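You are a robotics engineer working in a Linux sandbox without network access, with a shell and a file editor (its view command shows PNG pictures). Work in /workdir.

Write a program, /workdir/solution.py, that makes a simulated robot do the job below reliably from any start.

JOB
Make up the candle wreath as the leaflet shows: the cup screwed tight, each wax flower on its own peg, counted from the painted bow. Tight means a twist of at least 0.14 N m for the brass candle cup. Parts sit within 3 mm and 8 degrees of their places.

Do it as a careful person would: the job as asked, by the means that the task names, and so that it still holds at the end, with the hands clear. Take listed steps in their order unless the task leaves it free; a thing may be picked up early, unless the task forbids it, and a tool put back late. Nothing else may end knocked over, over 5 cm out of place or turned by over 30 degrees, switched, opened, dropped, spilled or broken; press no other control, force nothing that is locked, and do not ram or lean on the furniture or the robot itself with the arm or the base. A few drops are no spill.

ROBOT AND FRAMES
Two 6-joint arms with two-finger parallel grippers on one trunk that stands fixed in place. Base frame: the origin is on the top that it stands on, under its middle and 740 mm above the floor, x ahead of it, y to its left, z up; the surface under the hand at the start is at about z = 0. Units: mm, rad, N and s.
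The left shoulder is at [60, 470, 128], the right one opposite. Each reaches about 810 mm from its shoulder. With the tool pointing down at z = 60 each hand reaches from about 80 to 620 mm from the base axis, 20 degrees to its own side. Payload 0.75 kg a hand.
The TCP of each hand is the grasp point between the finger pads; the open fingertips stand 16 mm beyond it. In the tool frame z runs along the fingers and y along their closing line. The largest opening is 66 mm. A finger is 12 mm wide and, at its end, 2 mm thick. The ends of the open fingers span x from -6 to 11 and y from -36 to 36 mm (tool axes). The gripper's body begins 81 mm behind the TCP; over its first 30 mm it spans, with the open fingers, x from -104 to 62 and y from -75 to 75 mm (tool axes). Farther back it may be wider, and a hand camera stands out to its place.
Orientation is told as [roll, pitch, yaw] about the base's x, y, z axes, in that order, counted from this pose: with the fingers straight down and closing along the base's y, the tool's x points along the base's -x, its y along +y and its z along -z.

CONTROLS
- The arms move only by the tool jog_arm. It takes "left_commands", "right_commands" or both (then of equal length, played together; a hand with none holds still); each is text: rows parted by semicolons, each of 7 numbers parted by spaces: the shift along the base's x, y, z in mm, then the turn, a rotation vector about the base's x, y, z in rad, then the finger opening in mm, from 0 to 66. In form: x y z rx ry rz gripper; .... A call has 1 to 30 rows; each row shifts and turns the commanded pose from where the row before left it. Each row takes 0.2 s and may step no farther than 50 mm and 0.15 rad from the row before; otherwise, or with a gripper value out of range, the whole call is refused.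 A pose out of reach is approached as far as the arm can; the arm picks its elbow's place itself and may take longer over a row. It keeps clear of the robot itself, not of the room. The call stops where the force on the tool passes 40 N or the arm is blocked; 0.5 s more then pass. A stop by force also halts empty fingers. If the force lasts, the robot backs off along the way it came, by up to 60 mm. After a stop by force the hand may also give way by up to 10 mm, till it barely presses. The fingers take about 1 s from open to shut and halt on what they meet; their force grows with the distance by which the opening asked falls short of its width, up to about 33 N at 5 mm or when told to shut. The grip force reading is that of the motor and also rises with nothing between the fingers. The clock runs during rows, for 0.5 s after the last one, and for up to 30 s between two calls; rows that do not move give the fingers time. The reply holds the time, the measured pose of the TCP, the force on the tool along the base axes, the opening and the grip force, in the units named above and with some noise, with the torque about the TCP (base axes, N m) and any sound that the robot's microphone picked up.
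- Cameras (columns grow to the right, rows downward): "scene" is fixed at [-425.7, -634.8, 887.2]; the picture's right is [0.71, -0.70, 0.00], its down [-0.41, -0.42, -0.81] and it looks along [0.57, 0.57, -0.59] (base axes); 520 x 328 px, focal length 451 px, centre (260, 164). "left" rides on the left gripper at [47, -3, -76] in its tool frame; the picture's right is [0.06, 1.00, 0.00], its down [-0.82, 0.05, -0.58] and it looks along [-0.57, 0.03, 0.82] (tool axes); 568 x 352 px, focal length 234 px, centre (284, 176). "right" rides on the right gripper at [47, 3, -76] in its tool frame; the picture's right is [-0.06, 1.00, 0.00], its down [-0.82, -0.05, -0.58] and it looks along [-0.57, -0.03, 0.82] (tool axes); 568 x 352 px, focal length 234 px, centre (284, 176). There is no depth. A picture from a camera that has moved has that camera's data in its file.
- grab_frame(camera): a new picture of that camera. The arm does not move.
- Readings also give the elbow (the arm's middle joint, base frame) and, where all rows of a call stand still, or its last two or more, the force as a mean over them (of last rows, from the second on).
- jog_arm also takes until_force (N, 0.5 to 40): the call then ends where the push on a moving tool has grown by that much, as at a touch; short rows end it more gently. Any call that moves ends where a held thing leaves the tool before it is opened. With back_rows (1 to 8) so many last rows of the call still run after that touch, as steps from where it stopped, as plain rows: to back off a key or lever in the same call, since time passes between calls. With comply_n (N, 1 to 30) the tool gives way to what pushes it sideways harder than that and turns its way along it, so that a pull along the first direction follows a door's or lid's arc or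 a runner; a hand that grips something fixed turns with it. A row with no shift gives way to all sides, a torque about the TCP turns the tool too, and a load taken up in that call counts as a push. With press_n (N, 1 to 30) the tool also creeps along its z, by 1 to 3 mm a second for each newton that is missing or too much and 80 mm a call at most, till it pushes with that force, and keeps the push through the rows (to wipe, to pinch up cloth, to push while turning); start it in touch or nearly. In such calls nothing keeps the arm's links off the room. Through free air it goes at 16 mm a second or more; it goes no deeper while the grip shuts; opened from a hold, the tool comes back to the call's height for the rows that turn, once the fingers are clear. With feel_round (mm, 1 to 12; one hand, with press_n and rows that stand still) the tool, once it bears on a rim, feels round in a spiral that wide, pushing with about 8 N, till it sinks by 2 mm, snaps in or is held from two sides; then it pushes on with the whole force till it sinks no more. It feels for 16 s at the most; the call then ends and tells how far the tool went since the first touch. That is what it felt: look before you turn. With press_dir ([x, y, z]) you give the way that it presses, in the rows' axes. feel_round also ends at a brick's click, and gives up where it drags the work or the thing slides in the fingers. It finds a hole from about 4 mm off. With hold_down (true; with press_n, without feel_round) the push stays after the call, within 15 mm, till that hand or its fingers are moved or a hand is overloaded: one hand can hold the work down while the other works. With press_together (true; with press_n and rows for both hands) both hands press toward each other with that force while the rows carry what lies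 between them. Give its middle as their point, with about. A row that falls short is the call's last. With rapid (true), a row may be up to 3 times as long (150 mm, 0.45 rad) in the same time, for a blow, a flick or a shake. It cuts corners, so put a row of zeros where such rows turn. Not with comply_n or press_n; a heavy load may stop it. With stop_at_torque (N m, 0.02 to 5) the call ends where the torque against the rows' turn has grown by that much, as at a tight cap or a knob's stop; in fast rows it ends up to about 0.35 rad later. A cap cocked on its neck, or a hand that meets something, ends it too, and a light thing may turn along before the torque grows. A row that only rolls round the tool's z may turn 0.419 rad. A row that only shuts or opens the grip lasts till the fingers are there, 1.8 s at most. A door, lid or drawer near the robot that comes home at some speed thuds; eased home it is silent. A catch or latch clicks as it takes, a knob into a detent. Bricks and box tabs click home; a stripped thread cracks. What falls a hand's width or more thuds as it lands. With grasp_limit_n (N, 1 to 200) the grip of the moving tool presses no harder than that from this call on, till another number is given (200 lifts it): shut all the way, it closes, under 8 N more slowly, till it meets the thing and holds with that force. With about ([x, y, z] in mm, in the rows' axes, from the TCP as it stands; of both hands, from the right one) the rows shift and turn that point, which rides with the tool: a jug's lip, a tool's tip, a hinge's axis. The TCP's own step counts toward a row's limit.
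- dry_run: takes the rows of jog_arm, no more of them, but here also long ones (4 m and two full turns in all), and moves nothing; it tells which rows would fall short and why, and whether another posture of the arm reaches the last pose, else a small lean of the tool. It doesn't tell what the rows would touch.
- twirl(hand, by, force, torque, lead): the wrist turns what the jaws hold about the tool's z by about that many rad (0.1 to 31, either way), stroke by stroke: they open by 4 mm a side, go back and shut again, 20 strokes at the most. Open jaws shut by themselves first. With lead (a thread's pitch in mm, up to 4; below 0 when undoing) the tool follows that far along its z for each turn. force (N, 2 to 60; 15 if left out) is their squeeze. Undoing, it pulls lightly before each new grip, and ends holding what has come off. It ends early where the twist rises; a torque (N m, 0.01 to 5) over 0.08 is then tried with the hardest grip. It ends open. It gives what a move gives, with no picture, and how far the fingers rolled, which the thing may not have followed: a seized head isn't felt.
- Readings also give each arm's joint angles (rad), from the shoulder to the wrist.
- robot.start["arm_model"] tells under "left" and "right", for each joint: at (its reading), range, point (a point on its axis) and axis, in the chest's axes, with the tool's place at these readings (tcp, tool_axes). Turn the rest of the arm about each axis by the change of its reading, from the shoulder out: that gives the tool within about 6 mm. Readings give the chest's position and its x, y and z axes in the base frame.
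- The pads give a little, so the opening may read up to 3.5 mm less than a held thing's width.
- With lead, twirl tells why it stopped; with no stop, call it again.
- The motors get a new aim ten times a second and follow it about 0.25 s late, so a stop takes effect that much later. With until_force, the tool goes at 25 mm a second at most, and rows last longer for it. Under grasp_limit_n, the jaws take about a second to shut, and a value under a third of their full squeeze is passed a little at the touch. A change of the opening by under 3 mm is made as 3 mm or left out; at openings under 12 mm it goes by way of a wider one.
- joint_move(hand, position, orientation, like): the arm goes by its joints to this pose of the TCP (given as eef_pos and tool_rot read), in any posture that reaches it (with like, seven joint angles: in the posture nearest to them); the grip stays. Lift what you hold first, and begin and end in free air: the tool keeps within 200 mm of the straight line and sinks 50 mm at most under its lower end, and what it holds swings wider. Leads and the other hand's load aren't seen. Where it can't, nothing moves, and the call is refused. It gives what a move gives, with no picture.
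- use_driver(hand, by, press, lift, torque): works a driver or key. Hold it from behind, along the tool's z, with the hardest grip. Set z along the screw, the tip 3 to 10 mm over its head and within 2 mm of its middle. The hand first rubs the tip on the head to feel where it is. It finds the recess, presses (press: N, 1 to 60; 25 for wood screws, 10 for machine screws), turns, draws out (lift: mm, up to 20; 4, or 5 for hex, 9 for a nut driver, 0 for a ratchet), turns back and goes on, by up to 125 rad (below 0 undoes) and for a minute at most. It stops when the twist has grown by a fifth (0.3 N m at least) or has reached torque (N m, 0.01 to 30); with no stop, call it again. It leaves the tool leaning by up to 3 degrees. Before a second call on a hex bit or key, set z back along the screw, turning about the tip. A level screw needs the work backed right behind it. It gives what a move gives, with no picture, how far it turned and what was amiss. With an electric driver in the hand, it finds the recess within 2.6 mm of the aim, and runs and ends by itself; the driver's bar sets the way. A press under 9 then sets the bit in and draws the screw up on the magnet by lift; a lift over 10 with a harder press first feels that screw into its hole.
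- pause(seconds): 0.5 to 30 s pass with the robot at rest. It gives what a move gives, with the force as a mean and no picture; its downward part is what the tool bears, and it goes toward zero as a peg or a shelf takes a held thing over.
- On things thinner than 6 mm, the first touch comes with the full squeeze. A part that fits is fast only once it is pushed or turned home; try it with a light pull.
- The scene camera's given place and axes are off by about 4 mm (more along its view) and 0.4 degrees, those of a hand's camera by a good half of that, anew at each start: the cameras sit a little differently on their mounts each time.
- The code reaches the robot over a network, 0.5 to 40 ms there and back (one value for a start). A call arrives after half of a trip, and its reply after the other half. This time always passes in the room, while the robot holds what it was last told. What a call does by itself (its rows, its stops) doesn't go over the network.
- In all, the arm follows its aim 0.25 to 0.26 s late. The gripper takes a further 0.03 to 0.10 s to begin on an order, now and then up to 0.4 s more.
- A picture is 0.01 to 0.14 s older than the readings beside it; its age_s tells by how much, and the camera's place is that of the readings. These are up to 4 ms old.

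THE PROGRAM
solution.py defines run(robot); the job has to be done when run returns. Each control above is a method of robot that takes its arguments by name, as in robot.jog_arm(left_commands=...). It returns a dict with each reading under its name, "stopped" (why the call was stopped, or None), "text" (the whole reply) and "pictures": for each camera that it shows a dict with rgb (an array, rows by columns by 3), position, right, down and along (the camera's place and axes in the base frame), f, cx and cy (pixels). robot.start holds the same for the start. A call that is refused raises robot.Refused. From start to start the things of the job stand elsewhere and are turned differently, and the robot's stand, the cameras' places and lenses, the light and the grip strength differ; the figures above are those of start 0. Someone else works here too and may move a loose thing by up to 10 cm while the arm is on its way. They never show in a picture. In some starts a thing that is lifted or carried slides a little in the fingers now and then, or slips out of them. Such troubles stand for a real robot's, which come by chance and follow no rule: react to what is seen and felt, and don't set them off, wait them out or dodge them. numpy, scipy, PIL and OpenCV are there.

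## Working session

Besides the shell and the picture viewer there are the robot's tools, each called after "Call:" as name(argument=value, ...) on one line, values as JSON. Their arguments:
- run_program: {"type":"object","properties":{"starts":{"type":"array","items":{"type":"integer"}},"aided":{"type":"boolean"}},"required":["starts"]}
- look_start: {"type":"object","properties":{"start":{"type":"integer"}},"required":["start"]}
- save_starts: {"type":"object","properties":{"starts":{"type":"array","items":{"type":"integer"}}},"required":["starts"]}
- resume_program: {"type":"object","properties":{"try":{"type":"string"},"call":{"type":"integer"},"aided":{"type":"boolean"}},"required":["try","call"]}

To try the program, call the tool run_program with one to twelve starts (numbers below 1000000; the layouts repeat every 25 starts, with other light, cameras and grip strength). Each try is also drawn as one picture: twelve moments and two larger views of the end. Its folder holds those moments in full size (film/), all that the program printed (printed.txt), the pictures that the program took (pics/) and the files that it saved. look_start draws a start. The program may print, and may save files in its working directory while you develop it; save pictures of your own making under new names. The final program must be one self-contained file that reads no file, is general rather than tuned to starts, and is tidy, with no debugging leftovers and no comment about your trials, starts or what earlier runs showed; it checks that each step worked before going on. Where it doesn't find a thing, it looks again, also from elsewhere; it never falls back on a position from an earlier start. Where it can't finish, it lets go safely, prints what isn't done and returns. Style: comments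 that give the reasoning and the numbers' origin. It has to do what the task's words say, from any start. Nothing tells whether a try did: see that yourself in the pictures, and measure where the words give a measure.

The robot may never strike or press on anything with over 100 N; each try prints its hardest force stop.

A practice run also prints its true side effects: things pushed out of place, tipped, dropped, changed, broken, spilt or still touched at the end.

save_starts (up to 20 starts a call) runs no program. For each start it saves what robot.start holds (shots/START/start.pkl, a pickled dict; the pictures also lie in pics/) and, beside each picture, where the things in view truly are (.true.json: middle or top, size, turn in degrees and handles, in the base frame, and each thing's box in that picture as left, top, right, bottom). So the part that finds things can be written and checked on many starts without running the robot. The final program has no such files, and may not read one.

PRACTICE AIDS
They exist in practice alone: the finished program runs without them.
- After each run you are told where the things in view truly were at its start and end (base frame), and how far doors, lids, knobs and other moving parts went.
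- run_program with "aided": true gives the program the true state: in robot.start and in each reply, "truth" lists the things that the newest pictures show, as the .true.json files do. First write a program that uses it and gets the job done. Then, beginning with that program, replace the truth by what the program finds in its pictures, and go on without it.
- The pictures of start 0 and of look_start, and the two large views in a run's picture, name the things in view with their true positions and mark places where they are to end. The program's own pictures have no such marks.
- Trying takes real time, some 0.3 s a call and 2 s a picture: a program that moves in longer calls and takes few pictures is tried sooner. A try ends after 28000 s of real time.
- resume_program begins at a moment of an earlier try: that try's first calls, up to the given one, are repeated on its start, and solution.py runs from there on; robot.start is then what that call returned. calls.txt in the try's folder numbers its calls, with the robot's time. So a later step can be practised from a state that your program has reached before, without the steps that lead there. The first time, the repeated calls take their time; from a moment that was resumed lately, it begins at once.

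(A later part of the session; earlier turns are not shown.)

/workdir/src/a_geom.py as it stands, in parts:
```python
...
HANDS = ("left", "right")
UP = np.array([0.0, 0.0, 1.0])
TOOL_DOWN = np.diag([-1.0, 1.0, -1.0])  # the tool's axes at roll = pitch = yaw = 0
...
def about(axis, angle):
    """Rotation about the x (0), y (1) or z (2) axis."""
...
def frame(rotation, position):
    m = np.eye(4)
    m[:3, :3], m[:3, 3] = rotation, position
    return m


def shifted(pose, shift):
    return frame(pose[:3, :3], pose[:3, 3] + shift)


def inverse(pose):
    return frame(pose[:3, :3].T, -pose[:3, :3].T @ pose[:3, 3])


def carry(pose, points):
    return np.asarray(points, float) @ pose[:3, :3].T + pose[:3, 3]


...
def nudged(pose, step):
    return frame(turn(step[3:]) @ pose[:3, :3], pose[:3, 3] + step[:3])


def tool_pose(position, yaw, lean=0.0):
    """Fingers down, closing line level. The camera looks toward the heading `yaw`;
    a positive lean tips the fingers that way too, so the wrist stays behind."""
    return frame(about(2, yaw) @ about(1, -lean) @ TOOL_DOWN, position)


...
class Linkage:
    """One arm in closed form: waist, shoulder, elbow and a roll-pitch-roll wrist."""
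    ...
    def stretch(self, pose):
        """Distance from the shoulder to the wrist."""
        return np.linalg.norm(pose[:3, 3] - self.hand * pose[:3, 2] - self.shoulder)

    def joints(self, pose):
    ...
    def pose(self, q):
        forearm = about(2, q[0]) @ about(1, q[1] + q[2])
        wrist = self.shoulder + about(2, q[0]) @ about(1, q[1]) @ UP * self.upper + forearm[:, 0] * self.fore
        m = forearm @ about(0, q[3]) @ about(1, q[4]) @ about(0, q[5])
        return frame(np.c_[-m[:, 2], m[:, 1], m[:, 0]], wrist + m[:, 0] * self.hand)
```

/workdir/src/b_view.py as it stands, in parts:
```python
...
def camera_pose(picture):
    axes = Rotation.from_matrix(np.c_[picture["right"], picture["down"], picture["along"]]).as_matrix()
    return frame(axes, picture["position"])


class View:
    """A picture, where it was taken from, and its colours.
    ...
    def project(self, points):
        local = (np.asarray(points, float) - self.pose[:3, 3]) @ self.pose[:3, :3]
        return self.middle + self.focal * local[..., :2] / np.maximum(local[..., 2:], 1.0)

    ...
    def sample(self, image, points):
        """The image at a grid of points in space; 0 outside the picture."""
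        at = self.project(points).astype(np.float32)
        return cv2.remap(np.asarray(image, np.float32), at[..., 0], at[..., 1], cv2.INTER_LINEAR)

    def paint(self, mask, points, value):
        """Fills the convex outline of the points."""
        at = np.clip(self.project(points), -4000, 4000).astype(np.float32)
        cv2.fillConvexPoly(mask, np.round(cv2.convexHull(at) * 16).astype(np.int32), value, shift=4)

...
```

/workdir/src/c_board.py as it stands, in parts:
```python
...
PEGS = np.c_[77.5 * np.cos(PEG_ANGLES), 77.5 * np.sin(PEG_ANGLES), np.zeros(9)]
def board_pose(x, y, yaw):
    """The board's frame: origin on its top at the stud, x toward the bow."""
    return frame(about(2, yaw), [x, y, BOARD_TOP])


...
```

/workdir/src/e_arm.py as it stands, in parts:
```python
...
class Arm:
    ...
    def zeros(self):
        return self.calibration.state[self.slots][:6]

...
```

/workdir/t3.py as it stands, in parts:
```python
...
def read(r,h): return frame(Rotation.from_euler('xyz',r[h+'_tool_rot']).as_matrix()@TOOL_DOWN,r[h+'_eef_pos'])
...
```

View /workdir/v/m.png

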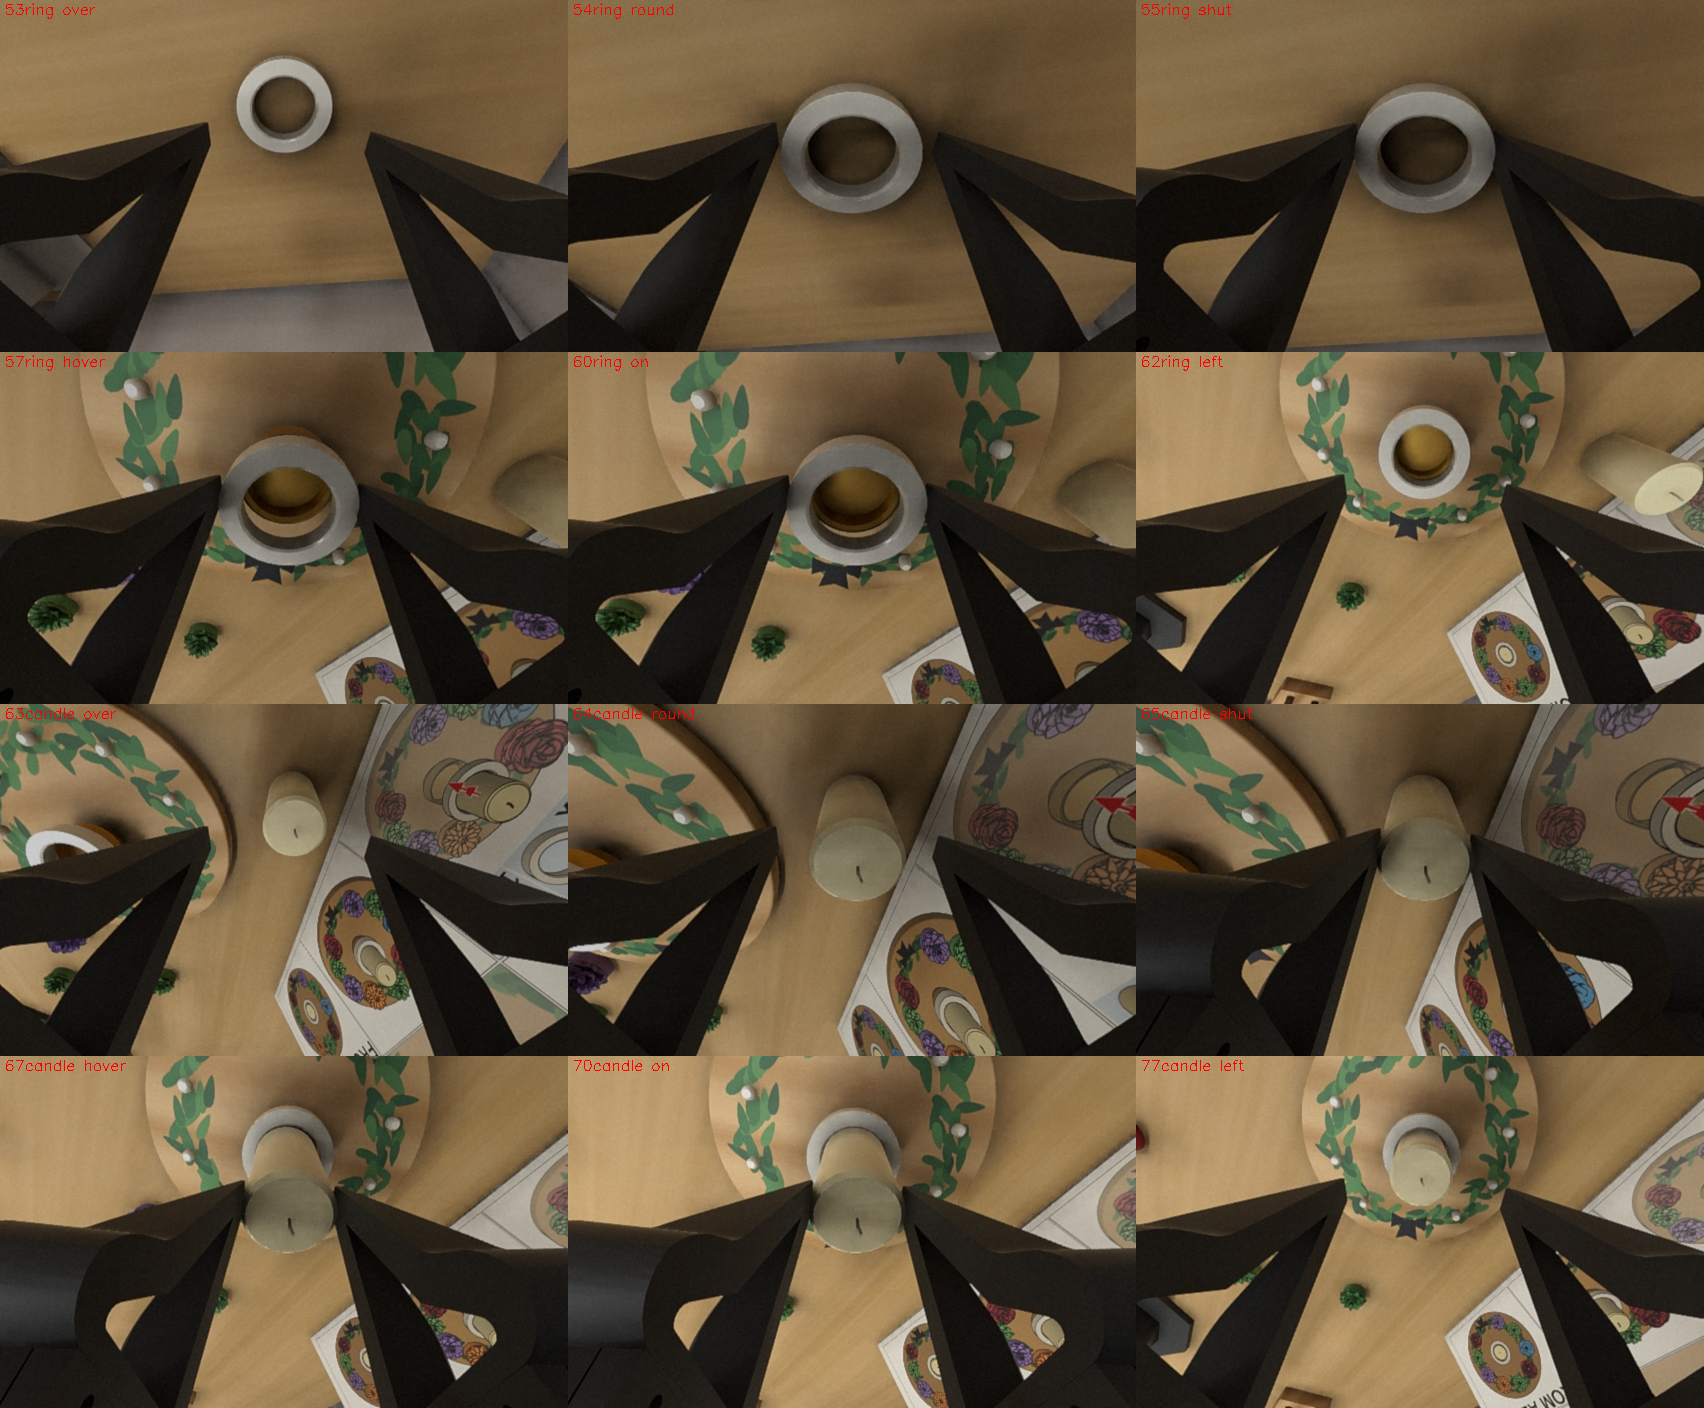

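```bash
cd /workdir; cat > t7.py <<'E'
import pickle,numpy as np,itertools
exec(open('src/a_geom.py').read()+open('src/b_view.py').read())
np.set_printoptions(precision=2,suppress=True,linewidth=170)
st=pickle.load(open('shots/0/start.pkl','rb'))
def finger(opening,side): return np.array([(2+a*(5+.32*s),side*(opening/2+b*(3+.42*s)),16-s) for s in (0,12,25,40,58,75) for a in (-1,0,1) for b in (0,1)])
BODY=np.array([(x,y*k,z) for z in (-81,-130) for x,y in ((-104,35),(-45,75),(45,75),(62,25)) for k in (-1,1)])
X,Y=np.meshgrid(np.arange(0,621,20.),np.arange(-450,681,20.),indexing='ij'); P=np.dstack([X,Y,0*X+15])
area=(np.hypot(X,Y)>70)&(np.hypot(X-60,abs(Y)-470)>150)&~((X<150)&(abs(Y)>470))&~((X>560)&(abs(Y-50)<200))
for h in HANDS:
    side=1 if h=='left' else -1
    L=Linkage(st,h); p=st['pictures'][h]
    rot=Rotation.from_euler('xyz',st[h+'_tool_rot']).as_matrix()@TOOL_DOWN; M=inverse(frame(rot,st[h+'_eef_pos']))@camera_pose(p)
    v=View(p,M); 
    for k in (-1,1): v.paint(v.free,finger(66,k),0)
    free=cv2.erode(v.free,np.ones((35,35)),borderValue=0,borderType=cv2.BORDER_CONSTANT)
    if h=='left':
        im=p['rgb'][...,::-1].copy(); im[v.free==0,2]=200; cv2.imwrite('v/m.png',im)
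    C=[]
    for z,hd,r,dy,lean in itertools.product((260,320),(0,20,40,60,75),(260,330,400,460),(-1.5,-1,-.5,0,.5,1,1.5),(-.3,0,.3)):
        a=-side*np.radians(hd); T=tool_pose(L.shoulder*[1,1,0]+[r*np.cos(a),r*np.sin(a),z],a+dy*side,lean); q=L.joints(T)
        pts=carry(T,np.r_[finger(66,1),finger(66,-1),BODY])
        corner=L.shoulder+about(2,q[0])@about(1,q[1]-.2)@UP*300
        if L.stretch(T)>570 or corner[1]>520 or pts[:,1].max()>555 or q[4]<.4 or q[4]>2.1 or (pts[:,0]-420-.577*pts[:,2]).max()>-20 or np.hypot(pts[:,0],pts[:,1]).min()<60 or q[1]<-.35: continue
        v.pose=T@M; d=P-v.pose[:3,3]; rng=np.linalg.norm(d,axis=2)
        C.append(((z,hd,r,dy,lean),(v.sample(free,P)>.5)&(rng<650)&(-d[...,2]/rng>.55)&(d@v.pose[:3,2]>50)))
    mine=area&(Y*side>-20+0*X)
    best=None
    rs=np.random.default_rng(0)
    A=np.array([c[mine] for _,c in C])
    for n in (3,4):
      best=(0,None)
      for trial in range(30):
        S=list(rs.choice(len(C),n))
        for it in range(4*n):
            rest=np.any([A[j] for k,j in enumerate(S) if k!=it%n],0); S[it%n]=int((A&~rest).sum(1).argmax())
        sc=A[S].any(0).mean()
        if sc>best[0]: best=(sc,S)
      print(h,n,len(C),best[0],[C[j][0] for j in best[1]])
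    cov=np.any([C[j][1] for j in best[1]],0)
    for i in range(X.shape[0]-1,-1,-2): print(''.join(' ' if not area[i,j] else '#' if cov[i,j] else '.' for j in range(X.shape[1]-1,-1,-1)))
E
python3 t7.py
```

```text
left 3 469 0.9599555061179088 [(260, 75, 460, 1.5, -0.3), (320, 40, 260, 1.5, -0.3), (260, 40, 260, 0.5, -0.3)]
left 4 469 0.9988876529477196 [(320, 20, 260, 1.5, -0.3), (320, 75, 260, 1, -0.3), (260, 75, 460, 1.5, -0.3), (260, 20, 260, 0.5, -0.3)]
##.###################                   ................
######################                   ................
#####################################....................
########################################.................
######################################...................
#####################################....................
#####################################....................
####################################.....................
####################################.....................
####################################.............#.......
####################################.......#######.......
######         ###################################...    
                 ################################..      
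                  #######################.........       
                  ##############    ..............       
                  #############      ######.......       
right 3 645 0.9984939759036144 [(320, 40, 260, -1.5, -0.3), (320, 20, 260, -1, 0), (260, 0, 260, -0.5, -0.3)]
right 4 645 1.0 [(260, 20, 460, -1.5, -0.3), (260, 60, 260, -1, 0.3), (320, 60, 260, 1.5, -0.3), (260, 40, 260, 0, -0.3)]
......................                   ################
......................                   ################
............................#############################
.............................############################
.............................############################
..............................###########################
............................#.###########################
...........................##############################
...........................##############################
...........................##############################
..............................###########################
......         ..................####################    
                 .........#########################      
                  .........#######################       
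                  ..........####    ##############       
                  ..........###      #############       
```

View /workdir/v/m.png

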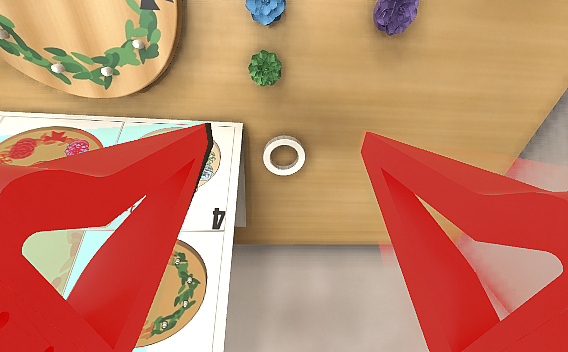

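```bash
cd /workdir; cat > t8.py <<'E'
import pickle,numpy as np,itertools
exec(open('src/a_geom.py').read()+open('src/b_view.py').read()+open('src/c_board.py').read())
np.set_printoptions(precision=2,suppress=True,linewidth=170)
st=pickle.load(open('shots/0/start.pkl','rb'))
def finger(opening,side): return np.array([(2+a*(5+.32*s),side*(opening/2+b*(3+.42*s)),16-s) for s in (0,12,25,40,58,75) for a in (-1,0,1) for b in (0,1)])
h='right'; side=-1; L=Linkage(st,h); p=st['pictures'][h]
rot=Rotation.from_euler('xyz',st[h+'_tool_rot']).as_matrix()@TOOL_DOWN; M=inverse(frame(rot,st[h+'_eef_pos']))@camera_pose(p)
v=View(p,M)
for k in (-1,1): v.paint(v.free,finger(66,k),0)
free=cv2.erode(v.free,np.ones((15,15)),borderValue=0,borderType=cv2.BORDER_CONSTANT)
prior=np.r_[np.radians([1.3,.8,1,2.2,2.2,3]),[2.5]*3,np.radians([.25]*3),30,30,.3]
def viewpose(c,dy,lean,d):
    hd=np.arctan2(c[1]-L.shoulder[1],c[0]-L.shoulder[0]); T=tool_pose([0,0,0],hd+dy,lean); cam=T@M
    T=shifted(T,c-cam[:3,3]-cam[:3,2]*d)
    n=0
    while L.stretch(T)>580: T=shifted(T,-np.r_[np.cos(hd),np.sin(hd),0]*5); n+=5
    return T
def info(T,c):
    q=L.joints(T)
    def f(x):
        v.pose=L.pose(q+x[:6])@nudged(M,x[6:12]); v.pose=nudged(v.pose,x[15:]); return v.project(carry(board_pose(c[0]+x[12],c[1]+x[13],2+x[14]),PEGS+[0,0,4.3]))
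    px=f(np.zeros(21)); ok=np.array([0<a<567 and 0<b<351 and free[int(b),int(a)]>0 for a,b in px])
    if ok.sum()<6 or T[2,3]<110 or q[4]<.3 or q[4]>2.1 or q[1]<-.1: return None
    J=np.array([(f(s*1e-4)-px)[ok].ravel()/1e-4 for s in np.eye(21)]).T
    R=np.eye(len(J))*.3**2+J[:,15:]@np.diag(np.r_[[.2]*3,[.0015]*3]**2)@J[:,15:].T
    return J[:,:15].T@np.linalg.solve(R,J[:,:15])
picks=[tool_pose([x,y,18],yaw,0) for x,y,yaw in ((200,-330,1),(450,-300,0),(100,-100,2),(300,0,0),(300,-200,-1))]
def outputs():
    O=[]
    for T in picks:
        q=L.joints(T); f=lambda x:np.r_[(L.pose(q+x[:6])@nudged(M,x[6:12]))[2,3],L.pose(q+x[:6])[2,3],L.pose(q+x[:6])[:2,2]*57]
        O.append(np.array([(f(s*1e-4)-f(s*0))/1e-4 for s in np.eye(15)]).T)
    return np.array(O)
O=outputs()
def sd(I):
    P=np.linalg.inv(np.diag(prior**-2.)+I); return np.r_[np.sqrt(np.einsum('pij,jk,pik->pi',O,P,O)).max(0),np.sqrt(np.diag(P))[[6,7,8,12,13]]]
boards=[np.array([x,y,20.]) for x,y in ((310,10),(175,37),(410,60),(330,-40))]
opts=list(itertools.product((-2.6,-1.7,-.8,0,.8,1.7,2.6),(-.6,-.3,0,.3,.6),(200,240,300,400)))
Is=[[info(viewpose(c,*o),c) for c in boards] for o in opts]
good=[k for k in range(len(opts)) if sum(i is not None for i in Is[k])>=4]
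print(len(good))
def cost(S): return sum((sd(sum(Is[k][b] for k in S))*[1,.7,1,1,1,1,.3,.1,.1])@(sd(sum(Is[k][b] for k in S))*[1,.7,1,1,1,1,.3,.1,.1]) for b in range(4))
for n in (3,4,5,6):
    S=good[:n]
    for it in range(3*n):
        S[it%n]=min(good,key=lambda k:cost(S[:it%n]+[k]+S[it%n+1:]))
    print(n,[opts[k] for k in S],[int(viewpose(boards[0],*opts[k])[2,3]) for k in S])
    for b in range(4): print('   ',sd(sum(Is[k][b] for k in S)))
E
python3 t8.py
```

```text
41
3 [(-0.8, 0.3, 300), (2.6, -0.6, 200), (0.8, 0.3, 300)] [143, 130, 143]
    [ 0.8   0.81  0.13  0.14  0.55  0.8   0.96 10.09  5.38]
    [ 0.77  0.84  0.13  0.14  0.56  0.84  0.98 10.7   2.8 ]
    [ 0.95  0.82  0.13  0.14  0.5   0.8   0.96 10.85  7.2 ]
    [0.74 0.85 0.13 0.14 0.57 0.8  0.96 9.14 5.83]
4 [(0.8, 0.3, 300), (-0.8, 0.3, 300), (2.6, -0.6, 200), (-1.7, -0.6, 240)] [143, 143, 130, 170]
    [ 0.64  0.64  0.1   0.11  0.46  0.65  0.71 10.06  5.29]
    [ 0.64  0.67  0.11  0.12  0.47  0.69  0.73 10.69  2.57]
    [ 0.75  0.56  0.11  0.11  0.46  0.53  0.74 10.83  7.18]
    [0.61 0.68 0.1  0.11 0.47 0.65 0.71 9.1  5.76]
5 [(0, 0.3, 300), (-0.8, 0.3, 300), (1.7, -0.3, 200), (0.8, 0.6, 400), (-1.7, -0.6, 240)] [143, 143, 123, 122, 170]
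    [ 0.58  0.63  0.09  0.1   0.4   0.64  0.64 10.06  5.26]
    [ 0.57  0.64  0.09  0.1   0.39  0.63  0.65 10.68  2.49]
    [ 0.68  0.52  0.08  0.08  0.38  0.42  0.64 10.82  7.16]
    [0.55 0.66 0.09 0.1  0.39 0.63 0.63 9.09 5.73]
6 [(0, 0.3, 300), (-1.7, 0, 240), (0.8, 0.3, 300), (-1.7, -0.6, 240), (-0.8, 0.6, 400), (2.6, -0.6, 200)] [143, 139, 143, 170, 122, 130]
    [ 0.55  0.55  0.08  0.08  0.36  0.57  0.59 10.06  5.26]
    [ 0.54  0.57  0.08  0.09  0.36  0.59  0.59 10.68  2.48]
    [ 0.61  0.45  0.08  0.08  0.37  0.46  0.58 10.82  7.16]
    [0.53 0.57 0.08 0.08 0.36 0.56 0.59 9.09 5.72]
```

```bash
cd /workdir; ls; ls src runs; wc -l src/*.py; cat src/a_geom.py src/b_view.py
```

```text
ba.py
ba0.pkl
ba2.py
base.py
col.py
dense.py
exp.py
exp_base.py
fit.py
fr.py
leafchk.py
lib0.py
mont.py
pics
runs
shots
solution.py
src
start0
t1.py
t2.py
t3.py
t4.py
t5.py
t6.py
t7.py
t8.py
truths.py
v
runs:
003_start0
004_start0
005_start1
005_start18
005_start7
006_start7
007_start7
008_start3
008_start7
009_start7
010_start7

src:
a_geom.py
b_view.py
c_board.py
e_arm.py
  119 src/a_geom.py
   69 src/b_view.py
  139 src/c_board.py
  148 src/e_arm.py
  475 total
import cv2
import numpy as np
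from scipy.spatial.transform import Rotation

HANDS = ("left", "right")
UP = np.array([0.0, 0.0, 1.0])
TOOL_DOWN = np.diag([-1.0, 1.0, -1.0])  # the tool's axes at roll = pitch = yaw = 0


# ------------------------------------------------------------------ geometry

def turn(vector):
    return Rotation.from_rotvec(vector).as_matrix()


def turn_vector(matrix):
    return Rotation.from_matrix(matrix).as_rotvec()


def about(axis, angle):
    """Rotation about the x (0), y (1) or z (2) axis."""
    c, s = np.cos(angle), np.sin(angle)
    i, j = (axis + 1) % 3, (axis + 2) % 3
    m = np.eye(3)
    m[i, i], m[j, j], m[i, j], m[j, i] = c, c, -s, s
    return m


def frame(rotation, position):
    m = np.eye(4)
    m[:3, :3], m[:3, 3] = rotation, position
    return m


def shifted(pose, shift):
    return frame(pose[:3, :3], pose[:3, 3] + shift)


def inverse(pose):
    return frame(pose[:3, :3].T, -pose[:3, :3].T @ pose[:3, 3])


def carry(pose, points):
    return np.asarray(points, float) @ pose[:3, :3].T + pose[:3, 3]


def gap(pose, goal):
    """Shift and rotation vector, in the outer frame's axes, from pose to goal."""
    return np.r_[goal[:3, 3] - pose[:3, 3], turn_vector(goal[:3, :3] @ pose[:3, :3].T)]


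def nudged(pose, step):
    return frame(turn(step[3:]) @ pose[:3, :3], pose[:3, 3] + step[:3])


def tool_pose(position, yaw, lean=0.0):
    """Fingers down, closing line level. The camera looks toward the heading `yaw`;
    a positive lean tips the fingers that way too, so the wrist stays behind."""
    return frame(about(2, yaw) @ about(1, -lean) @ TOOL_DOWN, position)


def yaw_and_lean(pose):
    yaw = np.arctan2(-pose[0, 1], pose[1, 1])
    along = about(2, -yaw) @ pose[:3, 2]
    return yaw, np.arctan2(along[0], -along[2])


def wrap(angle):
    return (angle + np.pi) % (2 * np.pi) - np.pi


def circle(radius, z=0.0, count=24):
    a = np.linspace(0, 2 * np.pi, count, endpoint=False)
    return np.c_[radius * np.cos(a), radius * np.sin(a), np.full(count, z)]


def flat(vector):
    return float(np.hypot(vector[0], vector[1]))


class Linkage:
    """One arm in closed form: waist, shoulder, elbow and a roll-pitch-roll wrist."""

    def __init__(self, start, hand):
        model = start["arm_model"][hand]
        points = np.array(model["point"]) + start["chest position"]
        tcp = np.array(model["tcp"]) + start["chest position"]
        self.shoulder = points[1]
        self.upper = np.linalg.norm(points[3] - points[1])
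        self.fore = np.linalg.norm(points[5] - points[3])
        self.hand = np.linalg.norm(tcp - points[5])
        # Entry 2 of the model is a joint that this arm lacks. The pitch joints' zeros
        # differ from those used here; the roll joints' ranges are symmetric.
        used = [0, 1, 3, 4, 5, 6]
        here = self.joints(frame(np.array(model["tool_axes"]).T, tcp))
        zero = (here - np.array(model["at"])[used]) * [0, 1, 1, 0, 1, 0]
        self.low, self.high = np.array(model["range"])[used].T + zero

    def stretch(self, pose):
        """Distance from the shoulder to the wrist."""
        return np.linalg.norm(pose[:3, 3] - self.hand * pose[:3, 2] - self.shoulder)

    def joints(self, pose):
        x, y, z = pose[:3, 3] - self.hand * pose[:3, 2] - self.shoulder
        waist, out = np.arctan2(y, x), np.hypot(x, y)
        far = min(np.hypot(out, z), self.upper + self.fore - 1e-3)
        at_shoulder = np.arccos(np.clip((far**2 + self.upper**2 - self.fore**2) / (2 * far * self.upper), -1, 1))
        at_elbow = np.arccos(np.clip((self.upper**2 + self.fore**2 - far**2) / (2 * self.upper * self.fore), -1, 1))
        shoulder, elbow = np.arctan2(out, z) - at_shoulder, np.pi / 2 - at_elbow
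        forearm = about(2, waist) @ about(1, shoulder + elbow)
        m = forearm.T @ np.c_[pose[:3, 2], pose[:3, 1], -pose[:3, 0]]
        return np.array([waist, shoulder, elbow, np.arctan2(m[1, 0], -m[2, 0]),
                         np.arccos(np.clip(m[0, 0], -1, 1)), np.arctan2(m[0, 1], m[0, 2])])

    def pose(self, q):
        forearm = about(2, q[0]) @ about(1, q[1] + q[2])
        wrist = self.shoulder + about(2, q[0]) @ about(1, q[1]) @ UP * self.upper + forearm[:, 0] * self.fore
        m = forearm @ about(0, q[3]) @ about(1, q[4]) @ about(0, q[5])
        return frame(np.c_[-m[:, 2], m[:, 1], m[:, 0]], wrist + m[:, 0] * self.hand)


# ------------------------------------------------------------------ pictures

def camera_pose(picture):
    axes = Rotation.from_matrix(np.c_[picture["right"], picture["down"], picture["along"]]).as_matrix()
    return frame(axes, picture["position"])


class View:
    """A picture, where it was taken from, and its colours.

    Colours are log ratios less those of the table's wood in the same picture:
    red = ln(R/G), yellow = ln(G/B), light = ln(brightness). That cancels exposure
    and colour cast, and shadows change only `light`."""

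    def __init__(self, picture, pose):
        self.pose = pose
        self.focal = picture["f"]
        self.middle = np.array([picture["cx"], picture["cy"]]) - 0.5  # pixel centres at whole numbers
        rgb = np.asarray(picture["rgb"], np.float32) + 8  # 8 keeps the grain of dark pixels in bounds
        self.shape = rgb.shape[:2]
        red, yellow = np.log(rgb[..., 0] / rgb[..., 1]), np.log(rgb[..., 1] / rgb[..., 2])
        light = np.log(rgb.mean(2))
        wood = (red > 0.05) & (red < 0.45) & (yellow > 0.25) & (yellow < 0.65) & (light > 4.3)
        if wood.sum() < 500:
            wood[:] = True
        self.red, self.yellow, self.light = (c - np.median(c[wood]) for c in (red, yellow, light))
        self.free = np.ones(self.shape, np.uint8)  # 0 where the robot hides the table

    def project(self, points):
        local = (np.asarray(points, float) - self.pose[:3, 3]) @ self.pose[:3, :3]
        return self.middle + self.focal * local[..., :2] / np.maximum(local[..., 2:], 1.0)

    def on_plane(self, pixels, z):
        """Where the rays through these pixels meet the level plane at height z."""
        pixels = np.asarray(pixels, float)
        rays = np.concatenate([(pixels - self.middle) / self.focal, np.ones_like(pixels[..., :1])], -1)
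        rays = rays @ self.pose[:3, :3].T
        return self.pose[:3, 3] + rays * (z - self.pose[2, 3]) / np.minimum(rays[..., 2:], -1e-3)

    def sample(self, image, points):
        """The image at a grid of points in space; 0 outside the picture."""
        at = self.project(points).astype(np.float32)
        return cv2.remap(np.asarray(image, np.float32), at[..., 0], at[..., 1], cv2.INTER_LINEAR)

    def paint(self, mask, points, value):
        """Fills the convex outline of the points."""
        at = np.clip(self.project(points), -4000, 4000).astype(np.float32)
        cv2.fillConvexPoly(mask, np.round(cv2.convexHull(at) * 16).astype(np.int32), value, shift=4)

    def dark(self):
        """The robot's near-black plastic and the painted bow."""
        red, yellow, light = (cv2.GaussianBlur(c, (0, 0), 0.8) for c in (self.red, self.yellow, self.light))
        return (light < -0.6) & (red > -0.38) & (red < 0.15) & (yellow > -0.6) & (yellow < 0.1)

    def green(self):
        """0 on wood, 1 on the garland's paint and on the succulents."""
        return np.clip((-self.red + 0.4 * self.yellow - 0.05) / 0.45, 0, 1)


def grid(half, step, z=0.0):
    axis = np.arange(-half, half + step / 2, step)
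    x, y = np.meshgrid(axis, axis)
    return np.dstack([x, y, np.full_like(x, z)])


def blur(image, sigma):
    return cv2.GaussianBlur(np.asarray(image, np.float32), (0, 0), sigma)
```

```bash
cd /workdir; cat src/c_board.py src/e_arm.py
```

```text
# ------------------------------------------------------------------ the board

BOARD_TOP, BOARD_RADIUS = 20.0, 104.0
PEG_HEIGHT, PEG_RADIUS, STUD_HEIGHT = 9.0, 4.0, 9.0
PEG_ANGLES = np.radians(38.0 + 35.5 * np.arange(9))
PEGS = np.c_[77.5 * np.cos(PEG_ANGLES), 77.5 * np.sin(PEG_ANGLES), np.zeros(9)]


def board_pose(x, y, yaw):
    """The board's frame: origin on its top at the stud, x toward the bow."""
    return frame(about(2, yaw), [x, y, BOARD_TOP])


class Garland:
    """A map of the painted leaves, learnt while the board is bare. Matching a picture to
    it gives the camera's pose over the board even when few pegs are left in sight."""

    STEP = 0.8  # mm a cell; about a pixel of a hand camera at working distance

    def __init__(self):
        self.cells = grid(104, self.STEP)
        radius = np.hypot(self.cells[..., 0], self.cells[..., 1])
        self.band = (radius > 48) & (radius < 101)
        self.sum = np.zeros(radius.shape, np.float32)
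        self.weight = np.zeros(radius.shape, np.float32)

    def unwarp(self, view, board, free):
        """The picture's green on the map's cells, and how many pixels fall on each cell."""
        points = carry(board, self.cells)
        rays = points - view.pose[:3, 3]
        depth = np.maximum(rays @ view.pose[:3, 2], 1.0)
        pixels = (view.focal * self.STEP) ** 2 * np.abs(rays[..., 2]) / depth**3
        seen = (view.sample(free, points) > 0.99) & self.band
        return view.sample(view.green(), points), (np.minimum(pixels, 2.0) * seen).astype(np.float32)

    def learn(self, view, board, free):
        green, weight = self.unwarp(view, board, free)
        self.sum += green * weight**2
        self.weight += weight**2

    def picture(self):
        return self.sum / np.maximum(self.weight, 1e-9)

    def match(self, view, board, free, spread):
        """Refines the board's pose as this view has it, from a guess whose covariance is `spread`.
        Returns the pose, its covariance and the correlation reached."""
        leaves, known = self.picture(), self.weight > 0
        guess, stiffness = board, np.linalg.inv(spread)
        hessian, likeness = np.zeros((6, 6)), 0.0
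        for sigma, rounds in ((3.0, 5), (1.6, 4), (0.9, 4)):
            for _ in range(rounds):
                green, weight = self.unwarp(view, board, free)
                seen = ((weight > 0) & known).astype(np.float32)
                share = blur(seen, sigma / self.STEP)
                use = (share > 0.85) & (seen > 0)
                if use.sum() < 150:
                    return guess, spread, 0.0
                got, want = (blur(m * seen, sigma / self.STEP) / np.maximum(share, 0.05) for m in (green, leaves))
                slope_y, slope_x = np.gradient((got + want) / 2, self.STEP)
                error = (got - want)[use]
                # Moving the board slides each cell across the plane along its ray to the camera.
                arm = self.cells[use] @ board[:3, :3].T
                ray = arm + board[:3, 3] - view.pose[:3, 3]
                slope = np.c_[slope_x[use], slope_y[use]] @ board[:3, :2].T
                slope -= np.outer((slope * ray).sum(1) / (ray @ board[:3, 2]), board[:3, 2])
                jacobian = np.c_[slope, np.cross(arm, slope)]
                # Neighbouring cells err alike, so they count as one sample in about 60 sigma^2 mm^2,
                # each good to 0.1; what fits much worse than that is something in the way.
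                w = weight[use] / (1 + (error / 0.2) ** 2) * self.STEP**2 / (60 * sigma**2) / 0.1**2
                hessian = jacobian.T @ (jacobian * w[:, None])
                pull = jacobian.T @ (w * error) + stiffness @ gap(guess, board)
                board = nudged(board, -np.linalg.solve(hessian + stiffness, pull))
                likeness = np.corrcoef(got[use], want[use])[0, 1] if min(got[use].std(), want[use].std()) > 0.02 else 0.0
        return board, np.linalg.inv(hessian + stiffness), float(likeness)


def peg_outline(k, margin=0.0):
    return PEGS[k] + np.r_[circle(PEG_RADIUS + margin, 0, 12), circle(PEG_RADIUS + margin, PEG_HEIGHT + margin, 12)]


def white_spots(view):
    """Middles and areas of the small white blobs in a picture."""
    white = (view.yellow < -0.14) & (view.yellow > -0.5) & (view.red > -0.36) & (view.red < 0.05) & (view.light > -0.4)
    count, labels, stats, middles = cv2.connectedComponentsWithStats(white.astype(np.uint8), connectivity=4)
    cut = np.unique(labels[view.free == 0])
    whole = [i for i in range(1, count) if i not in cut and 6 < stats[i, cv2.CC_STAT_AREA] < 1200]
    return middles[whole], stats[whole, cv2.CC_STAT_AREA]


def match_pegs(view, board, spread):
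    """Refines the bare board's pose from its pegs. Returns pose, covariance and the number of pegs that fit."""
    spots, areas = white_spots(view)
    middles = PEGS + [0, 0, 4.3]  # the middle of a chamfered peg's outline
    guess, stiffness = board, np.linalg.inv(spread)
    hessian, fitted = np.zeros((6, 6)), 0
    if not len(spots):
        return board, spread, 0
    for gate in (14.0, 14.0, 8.0, 4.0, 2.0, 1.0, 1.0):  # mm; the pegs are 47 mm apart
        points = carry(board, middles)
        at = view.project(points)
        scale = view.focal / ((points - view.pose[:3, 3]) @ view.pose[:3, 2])
        miss = np.linalg.norm(spots[None] - at[:, None], axis=2) / scale[:, None]
        size = areas[None] / scale[:, None] ** 2  # a peg shows 50 to 110 mm^2
        miss[(size < 35) | (size > 160)] = np.inf
        near = np.flatnonzero(miss.min(1) < gate)
        fitted = len(near)
        if fitted < 4:
            return guess, spread, 0
        error = (at[near] - spots[miss[near].argmin(1)]).ravel()
        steps = np.diag([0.1] * 3 + [1e-3] * 3)
        jacobian = np.array([(view.project(carry(nudged(board, s), middles[near])) - at[near]).ravel() / s.sum()
                             for s in steps]).T
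        noise = max(0.3, gate / 4)  # pixels
        w = 1 / (noise**2 + (error / 3) ** 2)
        hessian = jacobian.T @ (jacobian * w[:, None])
        pull = jacobian.T @ (w * error) + stiffness @ gap(guess, board)
        board = nudged(board, -np.linalg.solve(hessian + stiffness, pull))
    return board, np.linalg.inv(hessian + stiffness), fitted


def find_bare_board(view, middle, half):
    """Rough place of the board within `half` mm of `middle`: a ring of green with the dark bow in it.
    Returns x, y, yaw and a score (about 0.6 when it is all in view)."""
    step = 3.0
    points = grid(half + 111, step, BOARD_TOP) + [middle[0], middle[1], 0]
    free = view.sample(view.free, points)
    green = view.sample(view.green(), points) * free
    radius = np.linalg.norm(grid(111, step)[..., :2], axis=2)
    ring = ((radius > 67) & (radius < 88)).astype(np.float32)
    bare = ((radius < 48) | ((radius > 102) & (radius < 111))).astype(np.float32)
    score = cv2.matchTemplate(green, ring / ring.sum() - bare / bare.sum(), cv2.TM_CCORR)
    row, column = np.unravel_index(score.argmax(), score.shape)
    centre = points[row + len(radius) // 2, column + len(radius) // 2]
    rings = np.array([circle(r, 0, 120) for r in (74, 78, 82, 86, 90)]) + centre
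    dark = view.sample(view.dark() * view.free, rings).mean(0)
    dark = sum(np.roll(dark, k) for k in range(-4, 5)) / 9  # the bow spans about 27 degrees
    return centre[0], centre[1], dark.argmax() * 2 * np.pi / 120, float(score.max()), float(dark.max())


# ------------------------------------------------------------------ the robot

class Calibration:
    """Kalman filter for what makes the readings untrue (six joint zeros and the camera's seat,
    for each arm) together with the board's place, against which they are measured."""

    def __init__(self):
        arm = np.r_[np.radians([1.3, 0.8, 1.0, 2.2, 2.2, 3.0]), [2.0] * 3, np.radians([0.2] * 3)]
        self.state = np.zeros(27)
        self.spread = np.diag(np.r_[arm, arm, 0, 0, 0] ** 2)

    @property
    def board(self):
        return board_pose(*self.state[24:])

    def set_board(self, place, shift, twist):
        self.state[24:] = place
        self.spread[24:], self.spread[:, 24:] = 0, 0
        self.loosen_board(shift, twist)

    def loosen_board(self, shift, twist):
        self.spread[24:, 24:] += np.diag([shift, shift, twist]) ** 2

    def sensitivity(self, measure):
        """Jacobian of measure(state)."""
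        here = measure(self.state)
        return np.array([(measure(self.state + step) - here) / 1e-4 for step in np.eye(27) * 1e-4]).T

    def update(self, jacobian, before, change, after):
        """Takes in that a measured quantity moved by `change` and its covariance fell from before to after."""
        gain = self.spread @ jacobian.T @ np.linalg.inv(before)
        self.state = self.state + gain @ change
        self.spread = self.spread - gain @ (before - after) @ gain.T


class Arm:
    """Moves one arm to true poses, allowing for its joints' zeros and friction."""

    # How far each joint trails its command while it turns, in rad (half the dead band at a reversal).
    TRAIL = np.array([0.003, 0.009, 0.006, 0.0012, 0.0028, 0.0025])

    def __init__(self, robot, hand, calibration):
        self.robot, self.hand, self.calibration = robot, hand, calibration
        self.side = 1 if hand == "left" else -1
        self.slots = slice(0, 12) if hand == "left" else slice(12, 24)
        self.link = Linkage(robot.start, hand)
        self.trail = np.zeros(6)
        self.opening = 66.0
        self.take(robot.start)
        picture = robot.start["pictures"][hand]
        self.mount = inverse(self.reading) @ camera_pose(picture)

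    def take(self, reply):
        self.reply = reply
        rotation = Rotation.from_euler("xyz", reply[self.hand + "_tool_rot"]).as_matrix() @ TOOL_DOWN
        self.reading = frame(rotation, reply[self.hand + "_eef_pos"])
        self.joints = self.link.joints(self.reading)
        self.width = reply[self.hand + "_width"]
        self.force = np.array(reply[self.hand + "_force"])
        return reply

    @property
    def zeros(self):
        return self.calibration.state[self.slots][:6]

    @property
    def pose(self):
        return self.link.pose(self.joints + self.zeros)

    def jog(self, rows, **options):
        if not options.pop("roll", False):
            counts = [int(max(np.linalg.norm(r[:3]) / 49.5, np.linalg.norm(r[3:]) / 0.148)) + 1 for r in rows]
            rows = [r / n for r, n in zip(rows, counts) for _ in range(n)]
        text = "; ".join(" ".join(f"{v:.5f}" for v in (*row, self.opening)) for row in rows)
        return self.take(self.robot.jog_arm(**{self.hand + "_commands": text}, **options))

    def follow(self, poses, **options):
        """Goes through true poses that lie a row's step apart. Returns why it stopped, or None."""
        return self.drive([self.link.joints(pose) - self.zeros for pose in poses], **options)

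    def drive(self, path, **options):
        for first in range(0, len(path), 24):
            joints, trail, rows = self.joints, self.trail, []
            command = self.link.pose(joints + trail)
            for goal in path[first:first + 24]:
                turning = np.abs(goal - joints) > 0.0005
                trail = np.where(turning, np.sign(goal - joints) * self.TRAIL, trail)
                joints = np.where(turning, goal, joints)
                rows.append(gap(command, self.link.pose(joints + trail)))
                command = self.link.pose(joints + trail)
            stopped = self.jog(rows, **options)["stopped"]
            self.trail = np.clip(joints + trail - self.joints, -self.TRAIL, self.TRAIL)
            if stopped:
                self.trail[:] = 0
                return stopped
        return None

    def fine_step(self, shift, level=False):
        """Joint turns that shift the TCP a little by the shoulder and the light wrist joints alone."""
        q = self.joints + self.zeros
        used = [3 if abs(np.sin(q[4])) > 0.5 else 0, 4] + ([] if level else [1])
        here = self.link.pose(q)[:3, 3]
        lever = np.array([(self.link.pose(q + np.eye(6)[j] * 1e-4)[:3, 3] - here) / 1e-4 for j in used]).T
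        step = np.zeros(6)
        step[used] = np.linalg.solve(lever[:len(used)], shift[:len(used)])
        return step

    def line(self, start, goal, step=38.0):
        """Poses along a straight line. The yaw goes the way round that the wrist's range allows."""
        ends = []
        for pose in (start, goal):
            yaw, lean = yaw_and_lean(pose)
            ends.append(np.r_[pose[:3, 3], wrap(yaw - self.heading(pose[:3, 3])), lean])
        way = ends[1] - ends[0]
        swing = abs(self.heading(goal[:3, 3]) - self.heading(start[:3, 3]))
        count = int(max(np.linalg.norm(way[:3]) / step, np.hypot(abs(way[3]) + 1.5 * swing, way[4]) / 0.11)) + 1
        between = [ends[0] + way * k / count for k in range(1, count)]
        return [tool_pose(v[:3], v[3] + self.heading(v[:3]), v[4]) for v in between] + [goal]

    def heading(self, point):
        return np.arctan2(*(point[:2] - self.link.shoulder[:2])[::-1])

    def move(self, goal, step=38.0, **options):
        return self.follow(self.line(self.pose, goal, step), **options)

    def settle(self, goal, tolerance=0.5, height=1.5, tries=8):
        """Corrects until the TCP is that near the goal, sideways and in height. Returns the miss."""
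        for attempt in range(tries + 1):
            miss = gap(self.pose, goal)
            coarse = flat(miss) > 5 or abs(miss[2]) > 12 or np.linalg.norm(miss[3:]) > 0.04
            if not coarse and flat(miss) < tolerance and abs(miss[2]) < height or attempt == tries:
                self.tries = attempt
                return miss
            if coarse:
                self.move(goal)
            else:
                self.drive([self.joints + self.fine_step(miss[:3], abs(miss[2]) < height)])

    def grip(self, opening, **options):
        self.opening = opening
        return self.jog([np.zeros(6)], **options)

    def camera(self, state):
        """The hand camera's true pose under a state of the calibration."""
        own = state[self.slots]
        return self.link.pose(self.joints + own[:6]) @ nudged(self.mount, own[6:])
```

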